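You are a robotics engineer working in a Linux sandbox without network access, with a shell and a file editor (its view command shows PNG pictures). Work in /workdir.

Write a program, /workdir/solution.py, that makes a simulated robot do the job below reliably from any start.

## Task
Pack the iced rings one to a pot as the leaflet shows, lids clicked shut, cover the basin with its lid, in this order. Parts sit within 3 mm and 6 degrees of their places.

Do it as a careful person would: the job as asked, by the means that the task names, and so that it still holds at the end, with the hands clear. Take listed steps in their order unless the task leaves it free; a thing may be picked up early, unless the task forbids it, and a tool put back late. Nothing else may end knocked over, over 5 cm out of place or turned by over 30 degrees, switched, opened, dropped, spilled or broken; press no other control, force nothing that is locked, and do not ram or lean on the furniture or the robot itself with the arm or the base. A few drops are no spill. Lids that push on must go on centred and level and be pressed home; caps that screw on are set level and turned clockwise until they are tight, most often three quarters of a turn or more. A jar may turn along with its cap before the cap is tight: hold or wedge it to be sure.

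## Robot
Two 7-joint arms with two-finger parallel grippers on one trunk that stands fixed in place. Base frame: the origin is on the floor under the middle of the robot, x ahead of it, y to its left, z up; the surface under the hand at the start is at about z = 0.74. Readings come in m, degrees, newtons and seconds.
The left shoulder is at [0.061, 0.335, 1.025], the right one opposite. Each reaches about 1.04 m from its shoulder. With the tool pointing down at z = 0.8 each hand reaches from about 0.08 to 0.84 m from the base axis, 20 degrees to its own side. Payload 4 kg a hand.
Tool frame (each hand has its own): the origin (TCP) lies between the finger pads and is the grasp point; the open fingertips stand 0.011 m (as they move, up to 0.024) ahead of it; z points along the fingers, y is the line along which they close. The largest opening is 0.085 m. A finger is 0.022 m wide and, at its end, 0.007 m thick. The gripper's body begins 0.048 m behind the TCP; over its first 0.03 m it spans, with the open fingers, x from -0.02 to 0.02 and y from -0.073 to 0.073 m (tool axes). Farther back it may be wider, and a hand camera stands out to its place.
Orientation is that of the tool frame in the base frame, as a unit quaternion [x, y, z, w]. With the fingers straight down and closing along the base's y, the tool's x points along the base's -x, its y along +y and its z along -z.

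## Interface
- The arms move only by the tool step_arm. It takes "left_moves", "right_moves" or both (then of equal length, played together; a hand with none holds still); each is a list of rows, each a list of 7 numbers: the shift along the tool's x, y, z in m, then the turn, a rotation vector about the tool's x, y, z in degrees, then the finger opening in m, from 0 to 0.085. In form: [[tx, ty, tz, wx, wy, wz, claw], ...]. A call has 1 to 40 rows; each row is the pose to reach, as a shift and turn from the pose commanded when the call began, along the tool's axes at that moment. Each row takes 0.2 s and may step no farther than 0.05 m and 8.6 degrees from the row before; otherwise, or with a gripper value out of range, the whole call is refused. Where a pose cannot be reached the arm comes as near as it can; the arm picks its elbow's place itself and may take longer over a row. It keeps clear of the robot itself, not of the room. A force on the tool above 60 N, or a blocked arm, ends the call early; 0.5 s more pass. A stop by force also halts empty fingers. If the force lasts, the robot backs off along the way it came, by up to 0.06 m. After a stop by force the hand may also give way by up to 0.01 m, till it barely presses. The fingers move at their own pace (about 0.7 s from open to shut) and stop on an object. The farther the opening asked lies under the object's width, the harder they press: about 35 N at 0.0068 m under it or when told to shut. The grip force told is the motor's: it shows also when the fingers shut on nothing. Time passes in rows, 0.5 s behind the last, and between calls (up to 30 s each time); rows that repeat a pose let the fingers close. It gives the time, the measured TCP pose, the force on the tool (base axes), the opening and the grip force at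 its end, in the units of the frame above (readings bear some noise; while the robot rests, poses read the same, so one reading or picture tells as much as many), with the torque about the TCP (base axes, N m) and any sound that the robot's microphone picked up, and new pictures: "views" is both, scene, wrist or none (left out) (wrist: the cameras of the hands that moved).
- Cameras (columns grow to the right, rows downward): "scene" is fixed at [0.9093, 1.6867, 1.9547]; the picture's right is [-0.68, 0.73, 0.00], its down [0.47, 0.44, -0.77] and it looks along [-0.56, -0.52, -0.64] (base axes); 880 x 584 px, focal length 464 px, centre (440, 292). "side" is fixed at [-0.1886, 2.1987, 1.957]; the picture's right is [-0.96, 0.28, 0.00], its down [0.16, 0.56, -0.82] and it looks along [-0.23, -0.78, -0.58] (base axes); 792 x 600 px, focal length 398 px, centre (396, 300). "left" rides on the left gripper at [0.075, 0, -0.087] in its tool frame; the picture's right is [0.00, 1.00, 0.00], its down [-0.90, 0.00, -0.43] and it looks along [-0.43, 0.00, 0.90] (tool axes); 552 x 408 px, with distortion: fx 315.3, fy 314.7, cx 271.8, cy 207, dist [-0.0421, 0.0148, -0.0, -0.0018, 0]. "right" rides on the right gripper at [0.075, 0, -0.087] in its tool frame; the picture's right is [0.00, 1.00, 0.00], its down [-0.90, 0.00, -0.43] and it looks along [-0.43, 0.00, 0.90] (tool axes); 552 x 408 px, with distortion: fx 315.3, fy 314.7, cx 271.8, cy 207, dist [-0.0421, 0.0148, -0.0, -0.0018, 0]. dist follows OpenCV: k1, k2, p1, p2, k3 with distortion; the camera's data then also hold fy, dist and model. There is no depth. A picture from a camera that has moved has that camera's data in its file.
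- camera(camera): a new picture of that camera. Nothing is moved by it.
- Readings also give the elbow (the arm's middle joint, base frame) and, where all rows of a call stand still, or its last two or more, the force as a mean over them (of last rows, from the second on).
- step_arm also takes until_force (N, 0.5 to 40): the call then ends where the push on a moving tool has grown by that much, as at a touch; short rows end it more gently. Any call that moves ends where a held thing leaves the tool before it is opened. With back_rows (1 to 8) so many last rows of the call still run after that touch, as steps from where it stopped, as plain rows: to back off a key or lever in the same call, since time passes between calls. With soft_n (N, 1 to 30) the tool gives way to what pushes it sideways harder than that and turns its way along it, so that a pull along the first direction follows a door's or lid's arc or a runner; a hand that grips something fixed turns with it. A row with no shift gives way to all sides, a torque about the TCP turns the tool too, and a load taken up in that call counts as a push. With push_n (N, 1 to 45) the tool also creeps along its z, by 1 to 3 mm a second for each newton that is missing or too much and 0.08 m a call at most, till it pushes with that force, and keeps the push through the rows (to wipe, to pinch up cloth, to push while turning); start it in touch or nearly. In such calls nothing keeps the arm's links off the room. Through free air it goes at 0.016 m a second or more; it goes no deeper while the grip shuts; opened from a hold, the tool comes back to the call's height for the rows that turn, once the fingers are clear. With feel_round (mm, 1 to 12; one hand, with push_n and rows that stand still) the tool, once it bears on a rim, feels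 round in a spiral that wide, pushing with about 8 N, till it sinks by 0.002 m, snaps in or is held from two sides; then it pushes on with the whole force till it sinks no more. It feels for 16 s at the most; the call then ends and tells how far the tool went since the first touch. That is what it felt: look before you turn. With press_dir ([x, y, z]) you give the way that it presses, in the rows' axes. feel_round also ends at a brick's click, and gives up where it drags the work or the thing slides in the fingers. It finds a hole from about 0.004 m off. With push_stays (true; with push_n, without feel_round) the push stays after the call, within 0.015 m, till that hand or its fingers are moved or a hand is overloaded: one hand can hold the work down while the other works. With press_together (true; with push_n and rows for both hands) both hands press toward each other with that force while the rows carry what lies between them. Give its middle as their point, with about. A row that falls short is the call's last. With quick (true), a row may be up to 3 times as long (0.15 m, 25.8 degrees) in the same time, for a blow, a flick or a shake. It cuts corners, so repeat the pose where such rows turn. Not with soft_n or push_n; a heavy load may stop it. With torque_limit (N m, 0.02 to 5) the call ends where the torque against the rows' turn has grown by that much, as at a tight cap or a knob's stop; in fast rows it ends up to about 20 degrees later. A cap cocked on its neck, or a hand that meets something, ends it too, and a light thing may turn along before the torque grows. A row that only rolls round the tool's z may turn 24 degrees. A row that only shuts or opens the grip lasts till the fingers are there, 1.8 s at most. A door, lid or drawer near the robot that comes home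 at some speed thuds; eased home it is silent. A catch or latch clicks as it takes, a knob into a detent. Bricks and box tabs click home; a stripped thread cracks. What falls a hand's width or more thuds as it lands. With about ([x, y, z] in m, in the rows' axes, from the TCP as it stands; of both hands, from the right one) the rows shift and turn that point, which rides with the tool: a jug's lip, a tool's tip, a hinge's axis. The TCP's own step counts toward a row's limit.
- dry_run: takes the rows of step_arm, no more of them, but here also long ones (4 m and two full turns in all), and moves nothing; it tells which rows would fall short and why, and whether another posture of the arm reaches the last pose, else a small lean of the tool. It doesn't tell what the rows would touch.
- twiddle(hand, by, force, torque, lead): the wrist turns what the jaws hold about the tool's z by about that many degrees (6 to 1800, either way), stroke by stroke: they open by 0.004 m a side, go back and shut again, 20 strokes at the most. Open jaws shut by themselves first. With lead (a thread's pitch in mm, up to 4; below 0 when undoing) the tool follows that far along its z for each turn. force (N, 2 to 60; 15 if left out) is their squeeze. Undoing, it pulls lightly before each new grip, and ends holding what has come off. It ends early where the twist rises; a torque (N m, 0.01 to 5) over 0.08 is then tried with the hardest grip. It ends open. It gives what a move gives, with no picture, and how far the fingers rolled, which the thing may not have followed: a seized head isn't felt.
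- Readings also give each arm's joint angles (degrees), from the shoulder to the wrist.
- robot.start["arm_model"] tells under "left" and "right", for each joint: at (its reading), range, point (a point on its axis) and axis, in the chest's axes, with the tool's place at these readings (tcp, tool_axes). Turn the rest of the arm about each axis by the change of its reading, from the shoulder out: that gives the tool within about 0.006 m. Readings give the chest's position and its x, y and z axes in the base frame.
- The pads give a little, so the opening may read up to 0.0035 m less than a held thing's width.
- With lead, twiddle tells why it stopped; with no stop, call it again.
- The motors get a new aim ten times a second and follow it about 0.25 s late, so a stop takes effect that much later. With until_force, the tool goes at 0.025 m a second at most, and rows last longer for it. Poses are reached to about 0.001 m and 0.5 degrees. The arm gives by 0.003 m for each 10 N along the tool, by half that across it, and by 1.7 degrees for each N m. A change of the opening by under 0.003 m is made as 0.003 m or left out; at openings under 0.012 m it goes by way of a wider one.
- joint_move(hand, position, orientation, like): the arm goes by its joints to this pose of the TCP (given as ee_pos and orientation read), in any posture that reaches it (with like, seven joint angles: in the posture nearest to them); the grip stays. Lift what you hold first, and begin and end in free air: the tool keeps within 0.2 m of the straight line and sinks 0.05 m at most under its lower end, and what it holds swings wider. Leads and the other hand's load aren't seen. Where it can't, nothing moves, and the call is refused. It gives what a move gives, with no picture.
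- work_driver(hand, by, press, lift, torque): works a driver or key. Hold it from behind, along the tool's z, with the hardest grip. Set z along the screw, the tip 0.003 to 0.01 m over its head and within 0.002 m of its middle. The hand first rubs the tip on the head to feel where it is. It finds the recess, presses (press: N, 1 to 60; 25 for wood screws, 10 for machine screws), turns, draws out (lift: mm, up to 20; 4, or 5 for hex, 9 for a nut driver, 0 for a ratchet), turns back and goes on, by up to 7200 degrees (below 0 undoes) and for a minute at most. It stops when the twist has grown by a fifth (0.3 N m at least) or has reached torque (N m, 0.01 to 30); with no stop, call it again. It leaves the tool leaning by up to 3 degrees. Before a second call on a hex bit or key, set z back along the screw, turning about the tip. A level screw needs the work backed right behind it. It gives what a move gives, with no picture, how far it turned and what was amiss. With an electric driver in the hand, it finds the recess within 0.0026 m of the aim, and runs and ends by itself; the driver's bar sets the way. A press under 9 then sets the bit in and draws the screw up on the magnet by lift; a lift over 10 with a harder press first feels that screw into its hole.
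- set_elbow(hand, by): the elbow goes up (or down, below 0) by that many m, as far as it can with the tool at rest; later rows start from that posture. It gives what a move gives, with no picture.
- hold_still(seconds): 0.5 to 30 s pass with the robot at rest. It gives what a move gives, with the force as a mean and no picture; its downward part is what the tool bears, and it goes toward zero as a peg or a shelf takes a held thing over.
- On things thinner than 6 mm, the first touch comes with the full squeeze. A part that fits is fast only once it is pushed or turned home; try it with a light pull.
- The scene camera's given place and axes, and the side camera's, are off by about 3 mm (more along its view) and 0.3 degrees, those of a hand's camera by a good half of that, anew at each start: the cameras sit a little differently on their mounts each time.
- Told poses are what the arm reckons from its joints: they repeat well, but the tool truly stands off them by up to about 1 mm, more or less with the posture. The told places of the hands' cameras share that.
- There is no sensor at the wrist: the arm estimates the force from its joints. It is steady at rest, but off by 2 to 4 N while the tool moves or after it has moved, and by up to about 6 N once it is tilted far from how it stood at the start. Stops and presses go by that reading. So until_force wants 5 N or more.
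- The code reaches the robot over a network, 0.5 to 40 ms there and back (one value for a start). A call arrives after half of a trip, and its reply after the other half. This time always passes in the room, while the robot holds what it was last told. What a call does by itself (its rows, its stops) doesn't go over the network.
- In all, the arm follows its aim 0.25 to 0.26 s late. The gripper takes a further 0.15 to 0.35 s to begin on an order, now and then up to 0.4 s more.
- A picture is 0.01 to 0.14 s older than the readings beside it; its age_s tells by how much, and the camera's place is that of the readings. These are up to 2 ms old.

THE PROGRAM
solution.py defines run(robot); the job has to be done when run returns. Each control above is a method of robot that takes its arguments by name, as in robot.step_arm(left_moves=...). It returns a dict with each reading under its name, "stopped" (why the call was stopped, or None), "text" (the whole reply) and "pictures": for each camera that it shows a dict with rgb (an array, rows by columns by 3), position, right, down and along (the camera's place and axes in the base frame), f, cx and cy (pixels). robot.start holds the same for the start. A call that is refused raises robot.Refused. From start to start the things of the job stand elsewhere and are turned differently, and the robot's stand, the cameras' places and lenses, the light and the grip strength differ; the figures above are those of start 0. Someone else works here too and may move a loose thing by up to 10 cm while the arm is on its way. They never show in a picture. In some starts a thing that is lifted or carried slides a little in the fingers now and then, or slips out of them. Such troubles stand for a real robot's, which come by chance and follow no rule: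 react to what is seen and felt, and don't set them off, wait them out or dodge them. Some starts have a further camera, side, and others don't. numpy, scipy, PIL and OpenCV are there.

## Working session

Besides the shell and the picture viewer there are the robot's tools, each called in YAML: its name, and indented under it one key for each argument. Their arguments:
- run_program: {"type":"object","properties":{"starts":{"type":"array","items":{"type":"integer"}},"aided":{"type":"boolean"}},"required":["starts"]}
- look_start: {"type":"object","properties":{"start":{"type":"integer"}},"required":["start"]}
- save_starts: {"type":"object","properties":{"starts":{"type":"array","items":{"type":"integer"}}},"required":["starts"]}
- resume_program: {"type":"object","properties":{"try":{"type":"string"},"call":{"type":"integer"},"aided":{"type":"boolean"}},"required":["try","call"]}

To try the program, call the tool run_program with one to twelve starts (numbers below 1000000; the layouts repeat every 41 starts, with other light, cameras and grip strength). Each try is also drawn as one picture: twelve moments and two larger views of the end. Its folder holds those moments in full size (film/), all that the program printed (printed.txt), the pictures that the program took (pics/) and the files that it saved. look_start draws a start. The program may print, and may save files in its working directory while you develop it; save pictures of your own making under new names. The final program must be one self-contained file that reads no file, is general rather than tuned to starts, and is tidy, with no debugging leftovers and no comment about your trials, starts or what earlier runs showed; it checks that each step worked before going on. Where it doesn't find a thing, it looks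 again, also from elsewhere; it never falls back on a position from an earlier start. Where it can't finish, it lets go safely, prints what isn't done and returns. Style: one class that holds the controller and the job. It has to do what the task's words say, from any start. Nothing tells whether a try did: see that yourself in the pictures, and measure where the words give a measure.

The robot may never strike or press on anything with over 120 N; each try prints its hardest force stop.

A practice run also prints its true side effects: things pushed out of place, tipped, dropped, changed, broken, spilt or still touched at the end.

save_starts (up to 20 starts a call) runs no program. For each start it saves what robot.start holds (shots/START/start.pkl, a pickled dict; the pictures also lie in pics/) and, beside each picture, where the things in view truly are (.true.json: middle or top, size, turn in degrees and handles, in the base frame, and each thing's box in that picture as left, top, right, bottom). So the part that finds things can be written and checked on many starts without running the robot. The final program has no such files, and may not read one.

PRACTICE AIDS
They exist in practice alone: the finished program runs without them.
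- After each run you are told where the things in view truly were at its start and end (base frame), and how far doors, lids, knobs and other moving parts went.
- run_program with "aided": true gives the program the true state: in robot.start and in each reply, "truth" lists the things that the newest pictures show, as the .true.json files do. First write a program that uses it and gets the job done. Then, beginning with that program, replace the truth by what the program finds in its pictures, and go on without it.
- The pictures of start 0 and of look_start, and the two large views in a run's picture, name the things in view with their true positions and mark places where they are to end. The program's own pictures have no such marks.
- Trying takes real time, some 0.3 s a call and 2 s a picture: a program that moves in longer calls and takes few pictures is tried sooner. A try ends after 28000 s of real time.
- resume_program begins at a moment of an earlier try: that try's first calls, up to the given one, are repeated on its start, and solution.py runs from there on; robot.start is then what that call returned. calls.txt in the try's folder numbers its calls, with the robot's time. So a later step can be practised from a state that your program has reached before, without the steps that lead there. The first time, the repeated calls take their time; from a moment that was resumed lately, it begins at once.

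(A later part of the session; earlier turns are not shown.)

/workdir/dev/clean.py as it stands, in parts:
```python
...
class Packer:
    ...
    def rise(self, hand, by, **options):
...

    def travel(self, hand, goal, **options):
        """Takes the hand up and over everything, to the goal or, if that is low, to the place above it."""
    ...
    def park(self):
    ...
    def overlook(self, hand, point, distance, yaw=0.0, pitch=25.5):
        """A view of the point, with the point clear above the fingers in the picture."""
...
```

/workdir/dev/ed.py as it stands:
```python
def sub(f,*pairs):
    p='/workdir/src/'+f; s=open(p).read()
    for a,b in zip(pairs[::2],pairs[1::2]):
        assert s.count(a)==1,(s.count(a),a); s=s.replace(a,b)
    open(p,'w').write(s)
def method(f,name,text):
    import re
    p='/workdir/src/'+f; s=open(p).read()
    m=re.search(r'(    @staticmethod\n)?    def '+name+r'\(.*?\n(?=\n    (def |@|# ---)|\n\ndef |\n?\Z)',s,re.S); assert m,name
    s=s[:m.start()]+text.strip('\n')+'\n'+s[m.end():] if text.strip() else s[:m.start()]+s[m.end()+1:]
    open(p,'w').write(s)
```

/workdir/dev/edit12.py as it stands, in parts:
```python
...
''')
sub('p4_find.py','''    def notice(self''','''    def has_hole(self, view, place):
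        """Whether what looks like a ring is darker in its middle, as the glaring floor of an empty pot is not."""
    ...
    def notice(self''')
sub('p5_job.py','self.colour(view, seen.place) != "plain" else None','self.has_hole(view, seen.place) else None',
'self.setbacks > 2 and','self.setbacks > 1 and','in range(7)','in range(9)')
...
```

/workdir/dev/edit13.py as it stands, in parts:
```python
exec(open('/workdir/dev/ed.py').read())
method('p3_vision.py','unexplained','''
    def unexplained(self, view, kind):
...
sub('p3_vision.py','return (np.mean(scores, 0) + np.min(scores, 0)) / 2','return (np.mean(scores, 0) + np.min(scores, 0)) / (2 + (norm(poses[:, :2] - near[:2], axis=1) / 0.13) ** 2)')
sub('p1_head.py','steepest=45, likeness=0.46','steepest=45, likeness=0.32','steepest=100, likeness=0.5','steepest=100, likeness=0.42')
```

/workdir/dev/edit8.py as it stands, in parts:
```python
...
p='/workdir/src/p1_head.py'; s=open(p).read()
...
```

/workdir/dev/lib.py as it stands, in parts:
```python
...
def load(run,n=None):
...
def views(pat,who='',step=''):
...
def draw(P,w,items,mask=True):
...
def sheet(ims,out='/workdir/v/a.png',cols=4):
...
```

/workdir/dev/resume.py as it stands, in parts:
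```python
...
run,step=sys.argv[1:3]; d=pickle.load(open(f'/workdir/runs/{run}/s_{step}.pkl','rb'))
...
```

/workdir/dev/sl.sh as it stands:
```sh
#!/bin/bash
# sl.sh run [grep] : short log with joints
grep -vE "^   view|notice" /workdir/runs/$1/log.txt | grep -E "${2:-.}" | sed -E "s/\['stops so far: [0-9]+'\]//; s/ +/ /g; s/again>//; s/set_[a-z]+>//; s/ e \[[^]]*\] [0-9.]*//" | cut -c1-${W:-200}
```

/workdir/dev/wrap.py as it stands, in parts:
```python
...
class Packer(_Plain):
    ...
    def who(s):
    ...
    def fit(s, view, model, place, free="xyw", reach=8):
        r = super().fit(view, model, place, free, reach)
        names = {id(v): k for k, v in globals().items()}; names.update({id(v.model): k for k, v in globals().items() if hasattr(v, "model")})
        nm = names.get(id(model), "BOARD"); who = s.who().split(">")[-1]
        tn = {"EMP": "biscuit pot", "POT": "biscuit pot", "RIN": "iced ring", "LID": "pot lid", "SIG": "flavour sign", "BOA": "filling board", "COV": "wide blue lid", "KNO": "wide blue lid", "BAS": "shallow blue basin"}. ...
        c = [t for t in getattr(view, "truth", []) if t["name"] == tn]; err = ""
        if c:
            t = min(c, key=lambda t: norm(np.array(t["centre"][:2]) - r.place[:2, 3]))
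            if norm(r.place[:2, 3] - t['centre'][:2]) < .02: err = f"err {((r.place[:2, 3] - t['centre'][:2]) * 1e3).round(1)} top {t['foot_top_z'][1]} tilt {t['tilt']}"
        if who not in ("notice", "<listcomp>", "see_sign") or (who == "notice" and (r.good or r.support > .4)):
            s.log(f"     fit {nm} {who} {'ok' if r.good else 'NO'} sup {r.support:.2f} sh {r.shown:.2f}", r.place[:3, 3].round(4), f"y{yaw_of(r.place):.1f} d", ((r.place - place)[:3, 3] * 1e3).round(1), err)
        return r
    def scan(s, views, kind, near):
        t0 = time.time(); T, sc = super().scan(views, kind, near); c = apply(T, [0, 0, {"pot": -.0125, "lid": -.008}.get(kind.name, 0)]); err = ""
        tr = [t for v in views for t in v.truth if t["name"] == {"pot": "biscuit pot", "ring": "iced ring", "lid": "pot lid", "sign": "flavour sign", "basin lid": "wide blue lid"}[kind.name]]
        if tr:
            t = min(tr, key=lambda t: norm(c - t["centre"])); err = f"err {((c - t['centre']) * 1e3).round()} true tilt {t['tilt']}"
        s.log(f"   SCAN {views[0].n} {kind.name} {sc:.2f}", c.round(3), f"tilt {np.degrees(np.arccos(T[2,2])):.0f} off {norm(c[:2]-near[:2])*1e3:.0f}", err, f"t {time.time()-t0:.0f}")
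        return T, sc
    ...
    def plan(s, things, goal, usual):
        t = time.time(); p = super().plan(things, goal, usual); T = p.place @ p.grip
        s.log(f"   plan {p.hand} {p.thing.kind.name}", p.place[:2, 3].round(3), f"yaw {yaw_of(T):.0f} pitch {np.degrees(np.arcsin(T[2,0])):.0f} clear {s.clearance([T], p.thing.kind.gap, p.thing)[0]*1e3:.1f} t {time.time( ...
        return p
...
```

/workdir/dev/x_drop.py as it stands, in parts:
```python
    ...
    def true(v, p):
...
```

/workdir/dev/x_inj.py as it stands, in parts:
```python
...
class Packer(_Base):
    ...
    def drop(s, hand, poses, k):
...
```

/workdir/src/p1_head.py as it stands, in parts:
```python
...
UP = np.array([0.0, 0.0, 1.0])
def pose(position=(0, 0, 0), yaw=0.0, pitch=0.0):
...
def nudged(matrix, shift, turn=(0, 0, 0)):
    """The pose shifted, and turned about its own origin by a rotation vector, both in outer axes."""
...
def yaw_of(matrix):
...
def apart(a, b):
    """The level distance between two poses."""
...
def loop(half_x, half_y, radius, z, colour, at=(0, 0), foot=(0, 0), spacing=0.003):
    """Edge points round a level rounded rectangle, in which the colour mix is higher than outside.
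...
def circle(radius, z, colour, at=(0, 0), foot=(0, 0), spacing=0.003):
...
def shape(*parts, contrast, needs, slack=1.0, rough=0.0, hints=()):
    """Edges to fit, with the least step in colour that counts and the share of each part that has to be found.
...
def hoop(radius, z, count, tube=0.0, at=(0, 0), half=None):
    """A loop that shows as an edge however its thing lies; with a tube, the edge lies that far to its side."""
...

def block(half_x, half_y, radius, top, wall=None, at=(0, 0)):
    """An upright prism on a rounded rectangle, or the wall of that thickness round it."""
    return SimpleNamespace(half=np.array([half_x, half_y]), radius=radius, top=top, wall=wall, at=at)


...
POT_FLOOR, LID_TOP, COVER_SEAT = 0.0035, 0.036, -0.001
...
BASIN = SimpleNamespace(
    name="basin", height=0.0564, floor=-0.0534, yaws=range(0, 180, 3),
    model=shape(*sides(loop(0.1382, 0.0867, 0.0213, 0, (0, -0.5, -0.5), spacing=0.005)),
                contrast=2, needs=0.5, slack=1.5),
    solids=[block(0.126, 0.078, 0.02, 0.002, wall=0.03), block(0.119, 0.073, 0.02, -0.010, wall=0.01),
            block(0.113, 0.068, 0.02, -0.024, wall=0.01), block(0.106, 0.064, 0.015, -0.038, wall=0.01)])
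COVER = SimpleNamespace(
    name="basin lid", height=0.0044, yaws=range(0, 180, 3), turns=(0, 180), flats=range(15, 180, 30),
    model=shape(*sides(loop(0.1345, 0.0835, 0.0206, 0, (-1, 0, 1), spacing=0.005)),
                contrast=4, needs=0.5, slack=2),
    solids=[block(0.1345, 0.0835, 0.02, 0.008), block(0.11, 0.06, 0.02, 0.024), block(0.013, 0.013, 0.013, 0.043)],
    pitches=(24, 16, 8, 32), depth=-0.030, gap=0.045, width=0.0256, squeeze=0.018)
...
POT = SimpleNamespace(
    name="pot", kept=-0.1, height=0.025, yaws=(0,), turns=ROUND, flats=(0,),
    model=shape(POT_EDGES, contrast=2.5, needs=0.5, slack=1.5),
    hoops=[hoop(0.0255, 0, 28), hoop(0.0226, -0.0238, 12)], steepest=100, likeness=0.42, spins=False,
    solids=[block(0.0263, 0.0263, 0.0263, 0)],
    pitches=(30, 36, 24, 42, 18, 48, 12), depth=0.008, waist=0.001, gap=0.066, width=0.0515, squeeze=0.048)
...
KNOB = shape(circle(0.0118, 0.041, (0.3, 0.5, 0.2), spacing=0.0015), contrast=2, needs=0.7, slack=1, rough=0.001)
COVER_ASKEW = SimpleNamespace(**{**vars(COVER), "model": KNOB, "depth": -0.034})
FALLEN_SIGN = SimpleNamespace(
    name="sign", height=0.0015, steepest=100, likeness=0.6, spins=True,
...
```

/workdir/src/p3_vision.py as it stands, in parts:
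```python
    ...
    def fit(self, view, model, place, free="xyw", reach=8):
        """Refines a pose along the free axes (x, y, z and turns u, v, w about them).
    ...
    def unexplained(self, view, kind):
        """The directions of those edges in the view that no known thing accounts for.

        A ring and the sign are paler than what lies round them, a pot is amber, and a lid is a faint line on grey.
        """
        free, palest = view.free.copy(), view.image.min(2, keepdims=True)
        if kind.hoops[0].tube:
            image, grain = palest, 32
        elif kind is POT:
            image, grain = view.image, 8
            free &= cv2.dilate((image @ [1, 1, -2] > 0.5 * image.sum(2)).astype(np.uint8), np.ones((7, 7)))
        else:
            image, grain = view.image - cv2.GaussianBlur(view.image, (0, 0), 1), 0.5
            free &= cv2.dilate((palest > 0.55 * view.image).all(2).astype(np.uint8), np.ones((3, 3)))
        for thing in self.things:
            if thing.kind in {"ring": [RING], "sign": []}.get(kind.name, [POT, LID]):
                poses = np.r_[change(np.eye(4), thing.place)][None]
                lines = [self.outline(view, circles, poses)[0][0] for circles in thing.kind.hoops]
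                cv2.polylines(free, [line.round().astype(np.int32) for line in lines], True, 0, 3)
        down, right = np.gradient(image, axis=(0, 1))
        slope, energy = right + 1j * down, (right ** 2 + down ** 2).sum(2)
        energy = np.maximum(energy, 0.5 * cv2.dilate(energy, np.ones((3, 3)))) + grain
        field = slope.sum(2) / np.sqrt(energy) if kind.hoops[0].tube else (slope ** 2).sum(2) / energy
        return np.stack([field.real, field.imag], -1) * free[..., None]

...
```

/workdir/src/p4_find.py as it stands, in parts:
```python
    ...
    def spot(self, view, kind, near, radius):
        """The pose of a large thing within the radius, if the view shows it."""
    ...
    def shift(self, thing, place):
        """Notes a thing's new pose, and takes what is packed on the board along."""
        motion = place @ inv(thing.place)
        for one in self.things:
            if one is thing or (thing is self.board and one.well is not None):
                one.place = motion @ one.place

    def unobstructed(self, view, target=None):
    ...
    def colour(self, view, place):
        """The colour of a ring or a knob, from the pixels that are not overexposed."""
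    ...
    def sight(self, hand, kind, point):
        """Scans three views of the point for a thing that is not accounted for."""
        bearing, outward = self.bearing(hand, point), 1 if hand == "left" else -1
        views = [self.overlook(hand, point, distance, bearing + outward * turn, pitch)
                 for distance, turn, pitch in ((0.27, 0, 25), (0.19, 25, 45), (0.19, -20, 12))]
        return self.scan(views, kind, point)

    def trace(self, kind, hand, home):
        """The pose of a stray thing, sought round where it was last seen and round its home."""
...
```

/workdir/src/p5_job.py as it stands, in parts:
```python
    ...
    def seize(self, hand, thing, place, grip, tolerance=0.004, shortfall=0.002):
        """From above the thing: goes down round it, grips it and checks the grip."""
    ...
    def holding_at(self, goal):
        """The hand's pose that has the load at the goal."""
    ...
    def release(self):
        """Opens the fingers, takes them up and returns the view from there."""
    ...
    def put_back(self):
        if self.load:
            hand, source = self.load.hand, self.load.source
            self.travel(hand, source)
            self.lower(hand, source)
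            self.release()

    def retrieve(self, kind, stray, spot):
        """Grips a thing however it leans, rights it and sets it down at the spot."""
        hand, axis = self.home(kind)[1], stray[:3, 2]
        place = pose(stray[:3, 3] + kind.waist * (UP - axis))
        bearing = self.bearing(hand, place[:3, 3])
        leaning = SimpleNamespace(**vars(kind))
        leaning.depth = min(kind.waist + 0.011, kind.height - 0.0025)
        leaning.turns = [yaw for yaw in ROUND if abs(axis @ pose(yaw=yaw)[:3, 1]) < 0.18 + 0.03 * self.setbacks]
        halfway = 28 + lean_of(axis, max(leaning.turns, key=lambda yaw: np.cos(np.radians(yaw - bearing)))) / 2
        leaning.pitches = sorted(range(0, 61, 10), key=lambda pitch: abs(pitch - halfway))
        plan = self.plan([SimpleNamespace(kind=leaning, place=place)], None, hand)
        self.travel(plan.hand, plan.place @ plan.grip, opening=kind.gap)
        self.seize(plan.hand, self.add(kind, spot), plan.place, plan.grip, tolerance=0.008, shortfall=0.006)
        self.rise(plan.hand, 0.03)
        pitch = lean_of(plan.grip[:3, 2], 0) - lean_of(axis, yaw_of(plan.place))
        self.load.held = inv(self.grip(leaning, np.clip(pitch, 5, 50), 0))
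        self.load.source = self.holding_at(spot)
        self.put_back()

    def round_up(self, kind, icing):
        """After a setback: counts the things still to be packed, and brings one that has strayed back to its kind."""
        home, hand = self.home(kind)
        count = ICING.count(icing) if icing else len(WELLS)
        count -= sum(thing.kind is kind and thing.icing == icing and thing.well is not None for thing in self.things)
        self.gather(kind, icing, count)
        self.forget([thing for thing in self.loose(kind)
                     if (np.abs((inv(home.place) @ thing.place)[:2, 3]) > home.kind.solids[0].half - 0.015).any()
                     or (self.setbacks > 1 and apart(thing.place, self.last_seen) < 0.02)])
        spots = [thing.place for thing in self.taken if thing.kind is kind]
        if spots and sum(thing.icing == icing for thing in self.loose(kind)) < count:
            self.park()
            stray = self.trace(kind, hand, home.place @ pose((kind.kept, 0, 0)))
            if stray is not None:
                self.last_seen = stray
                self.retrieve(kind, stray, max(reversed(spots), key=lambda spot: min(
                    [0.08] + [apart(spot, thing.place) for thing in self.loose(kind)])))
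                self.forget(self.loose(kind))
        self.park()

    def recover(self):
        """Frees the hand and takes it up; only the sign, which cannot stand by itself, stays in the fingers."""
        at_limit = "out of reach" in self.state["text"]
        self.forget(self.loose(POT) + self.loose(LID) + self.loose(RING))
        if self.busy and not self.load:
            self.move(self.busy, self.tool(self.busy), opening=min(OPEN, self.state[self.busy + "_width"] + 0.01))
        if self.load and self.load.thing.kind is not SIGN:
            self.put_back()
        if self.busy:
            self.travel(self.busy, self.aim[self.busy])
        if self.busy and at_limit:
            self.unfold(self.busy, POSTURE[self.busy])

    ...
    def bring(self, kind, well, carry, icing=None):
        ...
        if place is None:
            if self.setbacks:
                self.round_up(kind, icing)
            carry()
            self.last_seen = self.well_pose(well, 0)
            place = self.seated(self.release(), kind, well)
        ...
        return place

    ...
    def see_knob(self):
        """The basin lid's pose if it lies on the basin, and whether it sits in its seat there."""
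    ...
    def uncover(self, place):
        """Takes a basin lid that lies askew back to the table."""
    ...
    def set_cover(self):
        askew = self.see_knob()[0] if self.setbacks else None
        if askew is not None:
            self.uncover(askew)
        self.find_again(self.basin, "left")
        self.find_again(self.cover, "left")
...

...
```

```bash
cd /workdir; python3 - <<'E'
import sys; sys.path.insert(0,'dev')
from ed import *
sub('p5_job.py','''            self.put_back()
            self.last_seen = spot
''','''            self.park()
            self.put_back()
            self.last_seen = spot
''')
E
mkdir -p bak/b26; cp src/*.py bak/b26/
python3 - <<'E'
import sys; sys.path.insert(0,'dev')
from lib import *
import json
f=sorted(glob.glob('shots/*/pics/*left.true.json'))[0]
t=json.load(open(f)); t=t['things'] if isinstance(t,dict) else t
for x in t:
    if 'blue' in x['name']: print(x)
ims=[]
for P,w in views('026_start36','','cover'):
    ims.append(draw(P,w,[],mask=False))
print(len(ims)); sheet(ims[:9],cols=3)
E
W=200 dev/sl.sh 026_start36 | sed -n '/===== cover/,/===== clear/p'
```

```text
22
===== cover the basin 156
 150.5 r park>travel n19 p [0.5804 0.0003 1.0497] y25 pi10 F [-0.2, -0.6, -0.3] w 0.0853 0.1 q [ 15 42 -45 54 -147 -84 155] ey -0.27 
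 unfold right [ 15 42 -45 54 -147 -84 155] [ 19 7 2 92 3 72 -18] 12.3 None
 unfold left [-9 6 3 93 -2 71 12] [-9 6 3 93 -2 71 12] 0.7 None
 165.8 l find_find>overlook>travel n9 p [0.5731 0.4178 1.1082] y-0 pi26 F [1.2, 1.8, 1.0] w 0.0853 0.0 q [-16 11 -3 88 -6 56 15] ey 0.36 
 fit BASIN spot ok sup 1.00 sh 1.00 [0.6486 0.4181 0.7969] y35.3 d [-0.1 0.2 0.5] 
 170.8 l find_find>overlook>travel n18 p [0.4844 0.0846 1.1084] y-0 pi26 F [1.5, 3.6, 2.0] w 0.0853 0.1 q [ 24 11 -19 89 23 63 -50] ey 0.3 
 fit COVER spot ok sup 1.00 sh 1.00 [0.5595 0.0855 0.7455] y89.9 d [-0.3 0.1 1.1] 
 plan left basin lid [0.56 0.086] yaw 15 pitch 24 clear 20.0 t 0.1
 174.6 l travel n12 p [0.5561 0.0845 0.9209] y15 pi24 F [-2.4, 2.4, 0.9] w 0.0452 0.1 q [ 31 31 -9 96 35 44 -76] ey 0.23 
 fit COVER still_there ok sup 1.00 sh 0.76 [0.5597 0.0852 0.7444] y89.9 d [ 0.2 -0.3 0. ] 
 181.2 l take>take>lower n29 p [0.5564 0.0844 0.8261] y15 pi24 F [-1.5, 0.5, 1.7] w 0.0452 0.2 q [ 34 39 -3 101 43 31 -87] ey 0.18 
 fit COVER take ok sup 1.00 sh 0.65 [0.5598 0.0851 0.7444] y90.0 d [ 0.2 -0.1 0. ] 
 184.0 l take>take>seize>lower n11 p [0.5564 0.0836 0.8005] y15 pi24 F [0.2, 1.6, 2.7] w 0.0452 0.1 q [ 36 42 -1 102 45 28 -90] ey 0.17 
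 186.3 l take>take>seize n3 p [0.5567 0.0831 0.801 ] y15 pi24 F [0.3, 1.5, 4.6] w 0.0255 43.7 q [ 36 42 -1 102 44 28 -90] ey 0.17 
 188.4 l take>travel n8 p [0.5564 0.0837 0.8786] y15 pi24 F [-0.4, 0.7, -1.7] w 0.0255 44.3 q [ 32 34 -7 98 38 38 -80] ey 0.21 
LIFTED 23 []
 192.7 l travel n18 p [0.6457 0.4205 0.8787] y-39 pi24 F [-1.2, -0.7, 1.5] w 0.0255 43.5 q [-51 56 -62 86 40 48 26] ey 0.6 
 194.7 l peer_past>travel n7 p [0.5855 0.4209 0.8982] y-39 pi24 F [2.7, 0.5, 0.6] w 0.0255 44.2 q [-58 50 -65 97 37 45 26] ey 0.6 
 fit BASIN still_there ok sup 1.00 sh 0.44 [0.6487 0.4179 0.7964] y35.3 d [ 0. -0.2 0. ] 
 196.7 l travel n7 p [0.6453 0.42 0.8785] y-39 pi24 F [-0.7, 1.8, 0.3] w 0.0255 43.6 q [-50 55 -61 86 38 47 27] ey 0.6 
 199.1 l lower n9 p [0.6463 0.4204 0.8601] y-39 pi24 F [-1.3, 1.9, 0.7] w 0.0255 44.0 q [-50 56 -59 87 39 45 27] ey 0.6 
 201.2 l lower n14 p [0.6462 0.42 0.8575] y-40 pi24 F [-1.5, 1.7, 1.7] w 0.0255 43.9 q [-50 56 -59 87 40 44 27] ey 0.6 ["stopped in row 8 (left hand): the force on the tool changed by as much as was a
!!!! RuntimeError('the basin lid does not sink into its seat')
 205.6 l recover>put_back>travel n19 p [0.5552 0.0836 0.8779] y15 pi24 F [0.6, 1.8, -0.8] w 0.0255 43.8 q [ 36 34 -1 99 33 36 -77] ey 0.2 
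 210.5 l recover>put_back>lower n25 p [0.5558 0.0832 0.8067] y15 pi24 F [-0.2, 1.2, 0.8] w 0.0255 44.0 q [ 39 41 3 102 39 27 -84] ey 0.16 ["stopped in row 21 (left hand): the force on the tool changed
 212.4 l recover>put_back>release>release n3 p [0.5559 0.0831 0.8066] y15 pi24 F [-0.6, 1.6, 0.9] w 0.0455 0.0 q [ 39 41 3 102 39 27 -84] ey 0.16 
 214.4 l recover>put_back>release>release>rise n7 p [0.5557 0.0834 0.8518] y15 pi24 F [-1.6, 1.6, 0.4] w 0.0455 0.1 q [ 36 36 0 100 36 33 -80] ey 0.19 
 215.7 l recover>travel n4 p [0.5557 0.0834 0.8517] y15 pi24 F [-1.6, 1.8, 0.3] w 0.0455 0.1 q [ 36 36 0 100 36 33 -80] ey 0.19 
 220.5 l park>travel n21 p [0.4595 0.3998 1.0896] y0 pi10 F [0.3, -1.1, 0.3] w 0.0455 0.0 q [-20 6 -9 93 -1 71 11] ey 0.35 
 unfold right [ 19 7 2 92 3 72 -18] [ 19 7 2 92 3 72 -18] 0.8 None
 unfold left [-20 6 -9 93 -1 71 11] [-15 6 -3 93 -2 71 12] 1.1 None
 224.9 l see_knob>overlook>travel n10 p [0.5912 0.4183 1.0507] y-0 pi24 F [-0.2, 0.6, 0.3] w 0.0853 0.1 q [-15 16 -4 92 -5 48 15] ey 0.36 
 fit BASIN see_knob ok sup 1.00 sh 0.99 [0.6484 0.4176 0.7964] y35.3 d [-0.3 -0.3 0. ] 
 fit COVER_ASKEW see_knob ok sup 0.54 sh 1.00 [0.6435 0.4163 0.7954] y35.3 d [-5.2 -1.6 0. ] 
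 plan left basin lid [0.643 0.416] yaw -40 pitch 24 clear 20.0 t 0.1
 228.0 l uncover>travel n12 p [0.641 0.4181 0.856 ] y-39 pi24 F [0.0, 0.9, 2.9] w 0.0452 0.1 q [-32 43 -21 90 -10 37 64] ey 0.48 
 230.5 l uncover>take>take>lower n10 p [0.6406 0.4192 0.8761] y-40 pi24 F [-0.7, 2.5, 0.6] w 0.0452 0.0 q [-32 41 -21 88 -10 40 65] ey 0.48 
 fit COVER_ASKEW take NO sup 0.33 sh 1.00 [0.6449 0.4144 0.7954] y35.3 d [ 1.4 -1.9 0. ] 
!!!! RuntimeError('the basin lid is not where it was')
 231.9 l recover n4 p [0.6408 0.4192 0.8763] y-40 pi24 F [-1.1, 2.9, 1.2] w 0.0551 0.1 q [-32 41 -21 88 -10 40 65] ey 0.48 
 233.2 l recover>travel n4 p [0.6408 0.4192 0.8764] y-40 pi24 F [-1.0, 3.0, 1.1] w 0.0551 0.2 q [-32 41 -21 88 -10 40 65] ey 0.48 
 237.0 l park>travel n16 p [0.4603 0.4007 1.0899] y-0 pi10 F [1.1, 3.2, -0.7] w 0.0551 0.0 q [-18 6 -8 93 -1 71 12] ey 0.35 
 unfold right [ 19 7 2 92 3 72 -18] [ 19 7 2 92 3 72 -18] 0.7 None
 unfold left [-18 6 -8 93 -1 71 12] [-18 6 -8 93 -1 71 12] 1.0 None
 241.2 l see_knob>overlook>travel n10 p [0.59 0.4175 1.0497] y0 pi24 F [-1.1, 1.3, 1.5] w 0.0853 0.1 q [-14 16 -3 92 -6 49 15] ey 0.36 
 fit BASIN see_knob ok sup 1.00 sh 1.00 [0.6486 0.4179 0.7964] y35.3 d [-0.1 0.1 0. ] 
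 fit COVER_ASKEW see_knob ok sup 0.56 sh 1.00 [0.645 0.4162 0.7954] y35.3 d [-3.6 -1.7 0. ] 
 plan left basin lid [0.645 0.416] yaw -40 pitch 24 clear 20.0 t 0.1
 244.3 l uncover>travel n12 p [0.6422 0.4186 0.8557] y-40 pi24 F [-1.9, 0.7, 3.6] w 0.0452 0.0 q [-32 43 -20 89 -11 37 66] ey 0.48 
 246.9 l uncover>take>take>lower n10 p [0.6425 0.4179 0.8767] y-40 pi24 F [0.1, 2.0, 1.4] w 0.0452 0.1 q [-31 41 -20 88 -11 40 65] ey 0.48 
 fit COVER_ASKEW take NO sup 0.31 sh 1.00 [0.6455 0.4145 0.7954] y35.3 d [ 0.5 -1.7 0. ] 
!!!! RuntimeError('the basin lid is not where it was')
 248.7 l recover n4 p [0.6424 0.4179 0.8767] y-40 pi24 F [0.1, 1.9, 1.4] w 0.0551 0.2 q [-31 41 -20 88 -11 40 65] ey 0.48 
 250.0 l recover>travel n4 p [0.6424 0.418 0.8766] y-40 pi24 F [0.1, 1.9, 1.4] w 0.0551 0.0 q [-31 41 -20 88 -11 40 65] ey 0.48 
 253.7 l park>travel n16 p [0.46 0.3998 1.0901] y-0 pi10 F [1.8, 1.4, -0.2] w 0.0551 0.1 q [-17 6 -6 93 -1 71 11] ey 0.35 
 unfold right [ 19 7 2 92 3 72 -18] [ 19 7 2 92 3 72 -18] 0.8 None
 unfold left [-17 6 -6 93 -1 71 11] [-17 6 -6 93 -1 71 11] 0.9 None
 257.9 l see_knob>overlook>travel n10 p [0.5906 0.4183 1.0497] y-0 pi24 F [0.8, 4.2, 1.9] w 0.0853 0.1 q [-15 16 -3 92 -6 49 15] ey 0.36 
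 fit BASIN see_knob ok sup 1.00 sh 1.00 [0.6484 0.4179 0.7964] y35.3 d [-0.2 0.1 0. ] 
 fit COVER_ASKEW see_knob NO sup 0.44 sh 1.00 [0.6458 0.4149 0.7954] y35.3 d [-2.9 -2.9 0. ] 
 fit COVER_ASKEW see_knob ok sup 0.54 sh 1.00 [0.6493 0.4496 0.7954] y35.3 d [2.1 0.3 0. ] 
 fit COVER_ASKEW see_knob ok sup 0.58 sh 1.00 [0.6055 0.3607 0.7954] y35.3 d [-1.1 -1.6 0. ] 
 fit COVER_ASKEW see_knob ok sup 0.58 sh 1.00 [0.6827 0.4721 0.7954] y35.3 d [ 1.1 -1.3 0. ] 
 260.1 l find_find>overlook>travel n7 p [0.5725 0.4179 1.1074] y0 pi26 F [1.5, 2.7, -1.5] w 0.0853 0.0 q [-16 11 -3 88 -6 56 15] ey 0.36 
 fit BASIN spot ok sup 1.00 sh 1.00 [0.6485 0.4178 0.7968] y35.3 d [-0.1 -0.1 0.4] 
 264.9 l find_find>overlook>travel n18 p [0.4844 0.0853 1.1082] y0 pi26 F [-0.1, 1.5, -0.1] w 0.0853 0.0 q [ 24 10 -19 90 23 63 -50] ey 0.3 
 fit COVER spot ok sup 1.00 sh 1.00 [0.5591 0.0841 0.7455] y89.7 d [-0.5 0.4 1.1] 
 plan left basin lid [0.56 0.085] yaw 15 pitch 8 clear 20.0 t 0.1
 268.6 l travel n12 p [0.5587 0.0849 0.9195] y15 pi8 F [-0.4, 2.9, 3.2] w 0.0452 0.0 q [ 20 36 -16 81 18 59 -56] ey 0.25 
 fit COVER still_there ok sup 1.00 sh 0.87 [0.559 0.0838 0.7444] y89.7 d [-0.7 -1.4 0. ] 
 275.2 l take>take>lower n29 p [0.5591 0.0852 0.825 ] y15 pi8 F [1.9, 2.0, 2.8] w 0.0452 0.1 q [ 22 43 -13 88 20 46 -59] ey 0.23 
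 fit COVER take ok sup 0.92 sh 0.77 [0.559 0.0836 0.7444] y89.7 d [-0.7 -1.6 0. ] 
 278.1 l take>take>seize>lower n11 p [0.5585 0.083 0.799 ] y15 pi8 F [1.2, -0.6, 0.7] w 0.0452 0.0 q [ 22 46 -12 88 21 42 -60] ey 0.22 
 280.3 l take>take>seize n3 p [0.5583 0.083 0.7999] y15 pi8 F [0.2, -0.5, 2.8] w 0.0255 43.7 q [ 22 46 -12 89 21 42 -60] ey 0.22 
 282.4 l take>travel n8 p [0.5576 0.083 0.8778] y15 pi8 F [0.6, 3.0, -0.8] w 0.0255 43.1 q [ 21 39 -14 85 18 53 -56] ey 0.24 
LIFTED 36 []
 286.6 l travel n18 p [0.6479 0.4184 0.8785] y-40 pi8 F [-1.1, 2.6, 0.6] w 0.0255 44.0 q [-30 49 -36 73 24 61 34] ey 0.49 
 289.6 l peer_past>travel n12 p [0.5282 0.5586 0.8989] y-40 pi8 F [2.0, 1.4, 1.8] w 0.0255 44.1 q [-54 41 -40 86 22 58 50] ey 0.56 
 fit BASIN still_there ok sup 0.98 sh 0.30 [0.6483 0.4183 0.7964] y35.8 d [-0.2 0.5 0. ] 
 292.6 l travel n12 p [0.6473 0.4187 0.8781] y-39 pi8 F [1.2, 2.5, 0.9] w 0.0255 43.8 q [-30 48 -35 74 23 60 34] ey 0.49 
 295.0 l lower n9 p [0.648 0.4189 0.8589] y-39 pi8 F [1.1, 2.0, 2.9] w 0.0255 43.9 q [-30 50 -35 75 24 57 34] ey 0.49 
 298.3 l lower n14 p [0.6482 0.4187 0.8508] y-39 pi8 F [-1.7, 2.6, 7.7] w 0.0255 44.1 q [-30 51 -36 75 25 57 33] ey 0.5 
 300.5 l release>release n3 p [0.6481 0.4186 0.8508] y-39 pi8 F [0.0, 2.5, 1.2] w 0.0455 0.1 q [-30 51 -36 75 25 57 33] ey 0.5 
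 302.4 l release>release>rise n7 p [0.6478 0.419 0.8926] y-39 pi8 F [0.4, 2.0, -0.9] w 0.0455 0.0 q [-30 48 -36 72 23 62 34] ey 0.49 
 305.6 l see_knob>overlook>travel n13 p [0.5912 0.4184 1.0493] y-0 pi24 F [0.1, 0.5, 2.9] w 0.0853 0.1 q [-36 19 -32 91 10 50 2] ey 0.41 
 fit BASIN see_knob ok sup 1.00 sh 1.00 [0.6487 0.418 0.7964] y35.3 d [ 0.3 -0.4 0. ] 
 fit COVER_ASKEW see_knob ok sup 1.00 sh 1.00 [0.6492 0.4184 0.7954] y35.8 d [0.9 0.1 0. ] 
===== clear the hands 333
```

View /workdir/v/a.png

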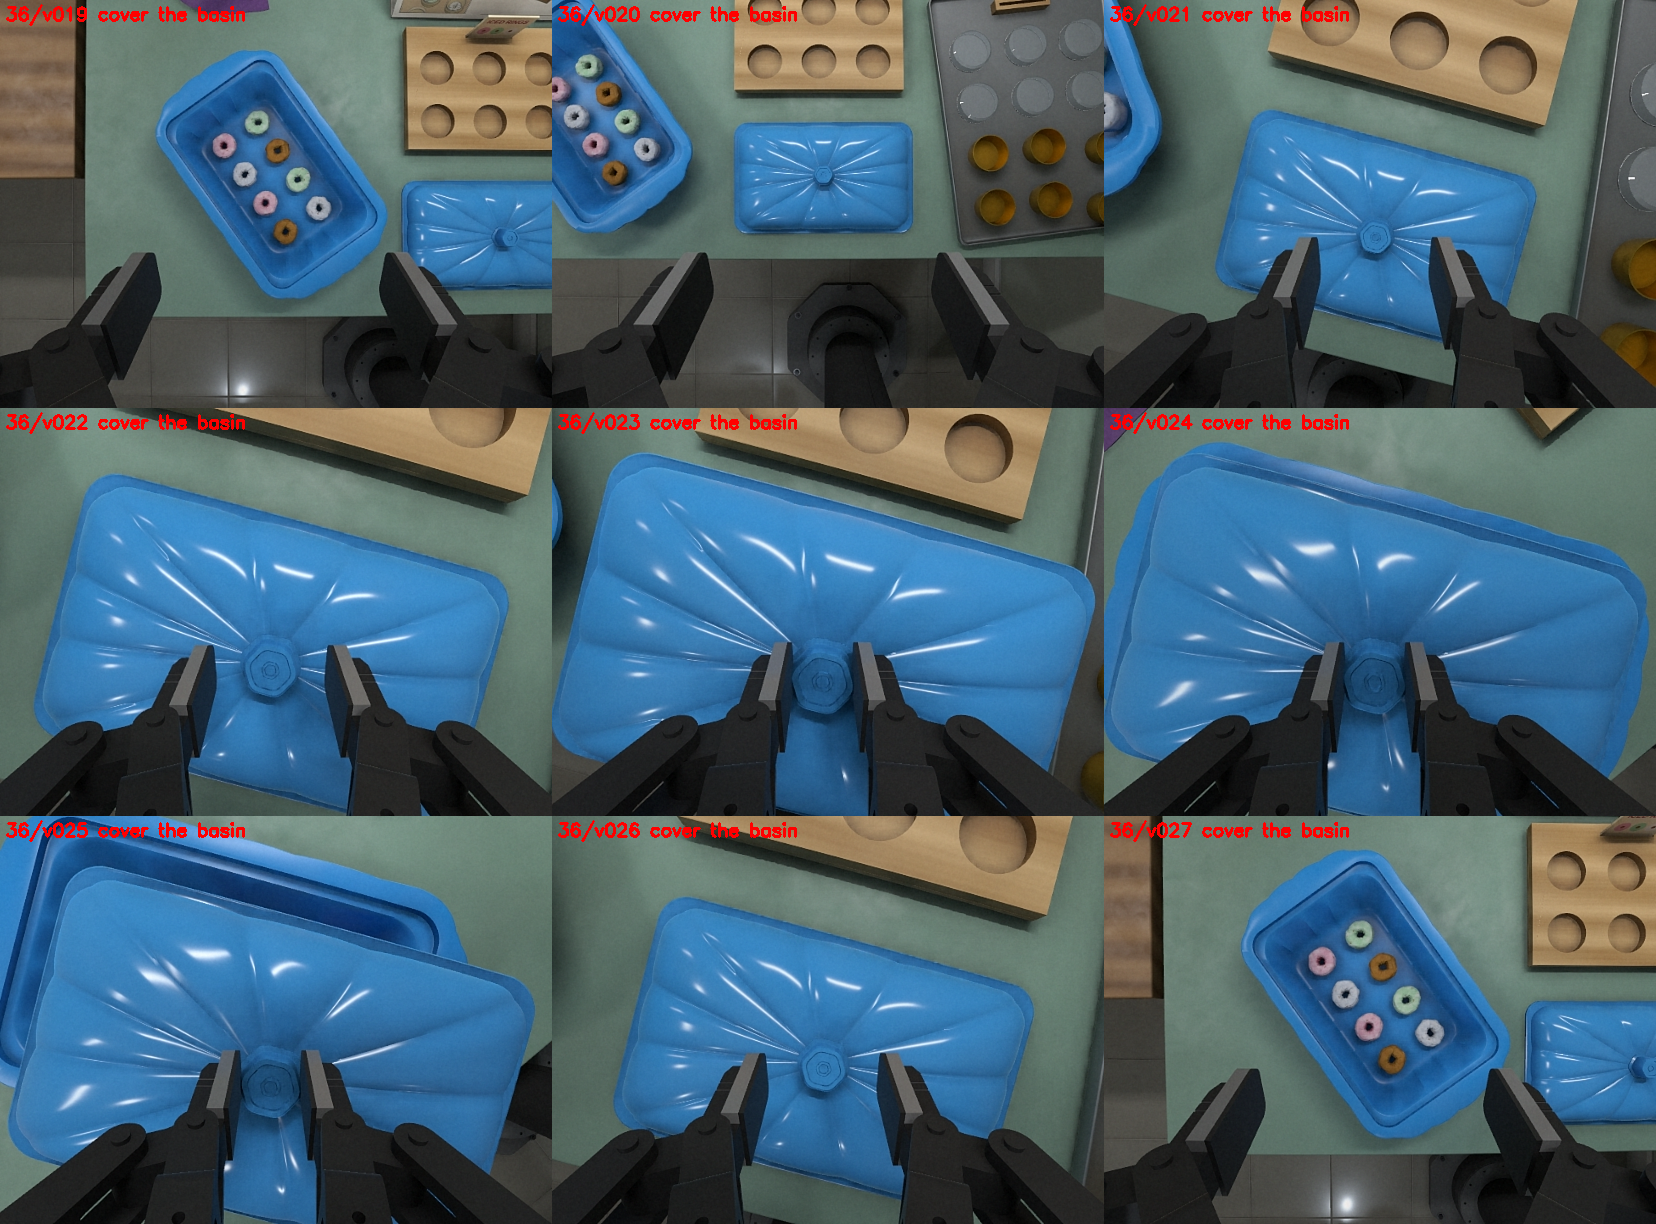

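```bash
cd /workdir; python3 - <<'E'
import sys; sys.path.insert(0,'dev')
from ed import *
sub('p1_head.py','''def block(''','''def spokes(radius, z, count):
    """A ring of points at which edges run towards the middle."""
    rows = circle(radius, z, UP, spacing=6.28 * radius / count)
    return SimpleNamespace(points=rows[:, 0], tangents=rows[:, 2], tube=0.0)


def block(''','''COVER_ASKEW = SimpleNamespace(**{**vars(COVER), "model": KNOB, "depth": -0.034})
''','''UNDER_KNOB = shape(loop(0.1345, 0.0835, 0.0206, -0.041, (-1, 0, 1), spacing=0.008), contrast=4, needs=0.5, slack=2)
STRAY_KNOB = SimpleNamespace(
    name="knob", height=0.053, steepest=40, likeness=0.4, spins=False,
    hoops=[hoop(0.0118, 0, 20.1), spokes(0.03, -0.017, 16), spokes(0.05, -0.019, 16)])
''')
sub('p3_vision.py','''        elif kind is POT:
''','''        elif kind is STRAY_KNOB:
            image, grain = view.image, 4
            free &= cv2.dilate((image[..., 2] > 1.5 * image[..., 0]).astype(np.uint8), np.ones((5, 5)))
        elif kind is POT:
''')
sub('p4_find.py','''        motion = place @ inv(thing.place)
        for one in self.things:
            if one is thing or (thing is self.board and one.well is not None):
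                one.place = motion @ one.place
''','''        motion, thing.place = place @ inv(thing.place), place
        for one in self.things:
            if thing is self.board and one.well is not None:
                one.place = motion @ one.place
''','''        views = [self.overlook(hand, point, distance, bearing + outward * turn, pitch)
''','''        farther = 0.1 if kind is STRAY_KNOB else 0
        views = [self.overlook(hand, point, distance + farther, bearing + outward * turn, pitch)
''')
method('p5_job.py','see_knob','''
    def covered(self):
        """Whether the basin lid's knob shows in the middle of the basin."""
        view = self.overlook("left", self.basin.place[:3, 3], 0.38, pitch=24)
        seat = self.fit(view, BASIN.model, self.basin.place, reach=5)
        knob = self.fit(view, KNOB, nudged(self.basin.place, COVER_SEAT * UP), "xy")
        return (seat.good and knob.good and apart(knob.place, seat.place) < 0.003
                and self.colour(view, nudged(knob.place, 0.037 * UP)) == "blue")
''')
method('p5_job.py','uncover','''
    def retrieve_cover(self):
        """Unless the basin lid lies flat on the table, finds its knob and lays it back where it was."""
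        home = self.cover.place
        if self.spot(self.overlook("left", home[:3, 3], 0.45), COVER, home, 0.15) is not None:
            return
        knob = self.trace(STRAY_KNOB, "left", home)
        if knob is None:
            raise RuntimeError("the basin lid is not to be seen")
        self.last_seen = knob
        view = self.overlook("left", knob[:3, 3], 0.4)
        fits = [self.fit(view, UNDER_KNOB, nudged(pose(knob[:3, 3], yaw), 0, (u, v, 0)), "uvw", reach=24)
                for yaw in range(0, 180, 10) for u, v in itertools.product((-0.3, 0, 0.3), repeat=2)]
        place = max(fits, key=lambda seen: seen.overall + 0.5 * seen.place[2, 2]).place @ pose((0, 0, -0.041))
        plan = self.plan([SimpleNamespace(kind=COVER, place=place)], home, "left")
        self.travel(plan.hand, nudged(plan.place @ plan.grip, 0.06 * UP), opening=COVER.gap + 0.01)
        self.seize(plan.hand, self.cover, plan.place, plan.grip, shortfall=0.007)
        self.load.source = self.holding_at(home)
        self.rise(plan.hand, 0.07)
        self.put_back()
''')
sub('p5_job.py','''        askew = self.see_knob()[0] if self.setbacks else None
        if askew is not None:
            self.uncover(askew)
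''','''        if self.setbacks:
            self.retrieve_cover()
''','''        self.release()
        if not self.see_knob()[1]:''','''        self.last_seen = self.basin.place
        self.release()
        if not self.covered():''','''            self.travel(self.busy, self.aim[self.busy])
''','''            self.travel(self.busy, nudged(self.aim[self.busy], 0.03 * UP))
''')
E
sed -i 's/"basin lid": "wide blue lid"}\[kind.name\]/"knob": "wide blue lid"}[kind.name]/' dev/wrap.py
python3 - <<'E'
s=open('/workdir/dev/wrap.py').read()
s=s.replace('''"<listcomp>", "see_sign")''','''"<listcomp>", "see_sign", "retrieve_cover")''')
s=s.replace('''p.thing.kind.gap, p.thing)[0]*1e3:.1f} t''','''p.thing.kind.gap, p.thing)[0]*1e3:.1f} tilt {np.degrees(np.arccos(min(1, p.place[2,2]))):.0f} spin {yaw_of(p.place):.0f} z {p.place[2,3]:.3f} t''')
open('/workdir/dev/wrap.py','w').write(s)
E
cat dev/x_inj.py > dev/x_cov.py; cat >> dev/x_cov.py <<'E'

_R = Packer
class Packer(_R):
    def play(s, hand, poses, **o):
        if getattr(s, "wait", -1) >= 0 and s.load and "retrieve" not in s.who() and "put_back" not in s.who() and len(poses) > 8:
            s.wait -= 1
            if s.wait < 0: return s.drop(hand, poses, int(s.rng.integers(1, len(poses) - 5)))
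        return super().play(hand, poses, **o)
    def persist(s, name, step):
        if name != "cover the basin" or s.skip not in (None, name): return super().persist(name, step)
        for i in range(REPS):
            def again():
                if not s.setbacks:
                    if i: s.retrieve_cover()
                    s.wait = WAITS[i % len(WAITS)]
                step()
            if not super().persist(name, again): return False
        return True
REPS=6; WAITS=[0,0,1,0,2,0]
E
X=dev/x_cov.py python3 dev/resume.py 025_start38 cover_the_basin
```

```text
1505 solution.py
['333 942.8 s step_arm']
```

resume_program:
  try: "025_start38"
  call: 333

```text
start 38: the program ran to its end; ended at 2280 s after 320 calls; force stops 0; side effects: none; picture: runs/033_start38/film.png
truly, at the start (base frame, m): filling board middle [0.666, 0.059, 0.748], turned -91.0 degrees; biscuit pot middle [0.429, -0.179, 0.756], turned -86.0 degrees; iced ring middle [0.554, 0.479, 0.75], turned 21.0 degrees; biscuit pot middle [0.436, -0.265, 0.756], turned -86.0 degrees; iced ring middle [0.536, 0.36, 0.75], turned 71.0 degrees; biscuit pot middle [0.442, -0.351, 0.756], turned -86.0 degrees; iced ring middle [0.573, 0.43, 0.75], turned 121.0 degrees; biscuit pot middle [0.504, -0.188, 0.756], turned -155.0 degrees; iced ring middle [0.479, 0.505, 0.75], turned 171.0 degrees; biscuit pot middle [0.514, -0.259, 0.756], turned -86.0 degrees; iced ring middle [0.592, 0.382, 0.75], turned -139.0 degrees; biscuit pot middle [0.521, -0.345, 0.756], turned -86.0 degrees; iced ring middle [0.498, 0.457, 0.75], turned -89.0 degrees; flavour sign middle [0.735, -0.243, 0.774], turned -86.0 degrees; pot lid middle [0.587, -0.168, 0.752], turned -86.0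 degrees; pot lid middle [0.593, -0.253, 0.752], turned -86.0 degrees
truly, at the end (base frame, m): filling board middle [0.666, 0.059, 0.748], turned -91.0 degrees; biscuit pot middle [0.617, 0.139, 0.759], turned -27.0 degrees; iced ring middle [0.617, 0.059, 0.758], turned 1.0 degrees; biscuit pot middle [0.616, 0.06, 0.759], turned -107.0 degrees; iced ring middle [0.697, 0.057, 0.758], turned 131.0 degrees; biscuit pot middle [0.614, -0.02, 0.759], turned -25.0 degrees; iced ring middle [0.617, 0.138, 0.758], turned 84.0 degrees; biscuit pot middle [0.697, 0.058, 0.759], turned -156.0 degrees; iced ring middle [0.697, -0.022, 0.758], turned 92.0 degrees; biscuit pot middle [0.696, -0.022, 0.759], turned -67.0 degrees; iced ring middle [0.697, 0.138, 0.758], turned -121.0 degrees; biscuit pot middle [0.697, 0.138, 0.759], turned -46.0 degrees; iced ring middle [0.613, -0.02, 0.758], turned -136.0 degrees; flavour sign middle [0.744, 0.058, 0.777], turned -91.0 degrees; pot lid middle [0.696, -0.021, 0.775], turned -87.0 degrees; pot lid middle [0.697, 0.138, 0.774], turned -59.0 degrees
cover the basin: the load has left the fingers
cover the basin: the load has left the fingers
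cover the basin: the load has left the fingers
cover the basin: the basin lid is not properly in the fingers
cover the basin: the load has left the fingers
cover the basin: the load has left the fingers
cover the basin: the load has left the fingers
The job is done.
```

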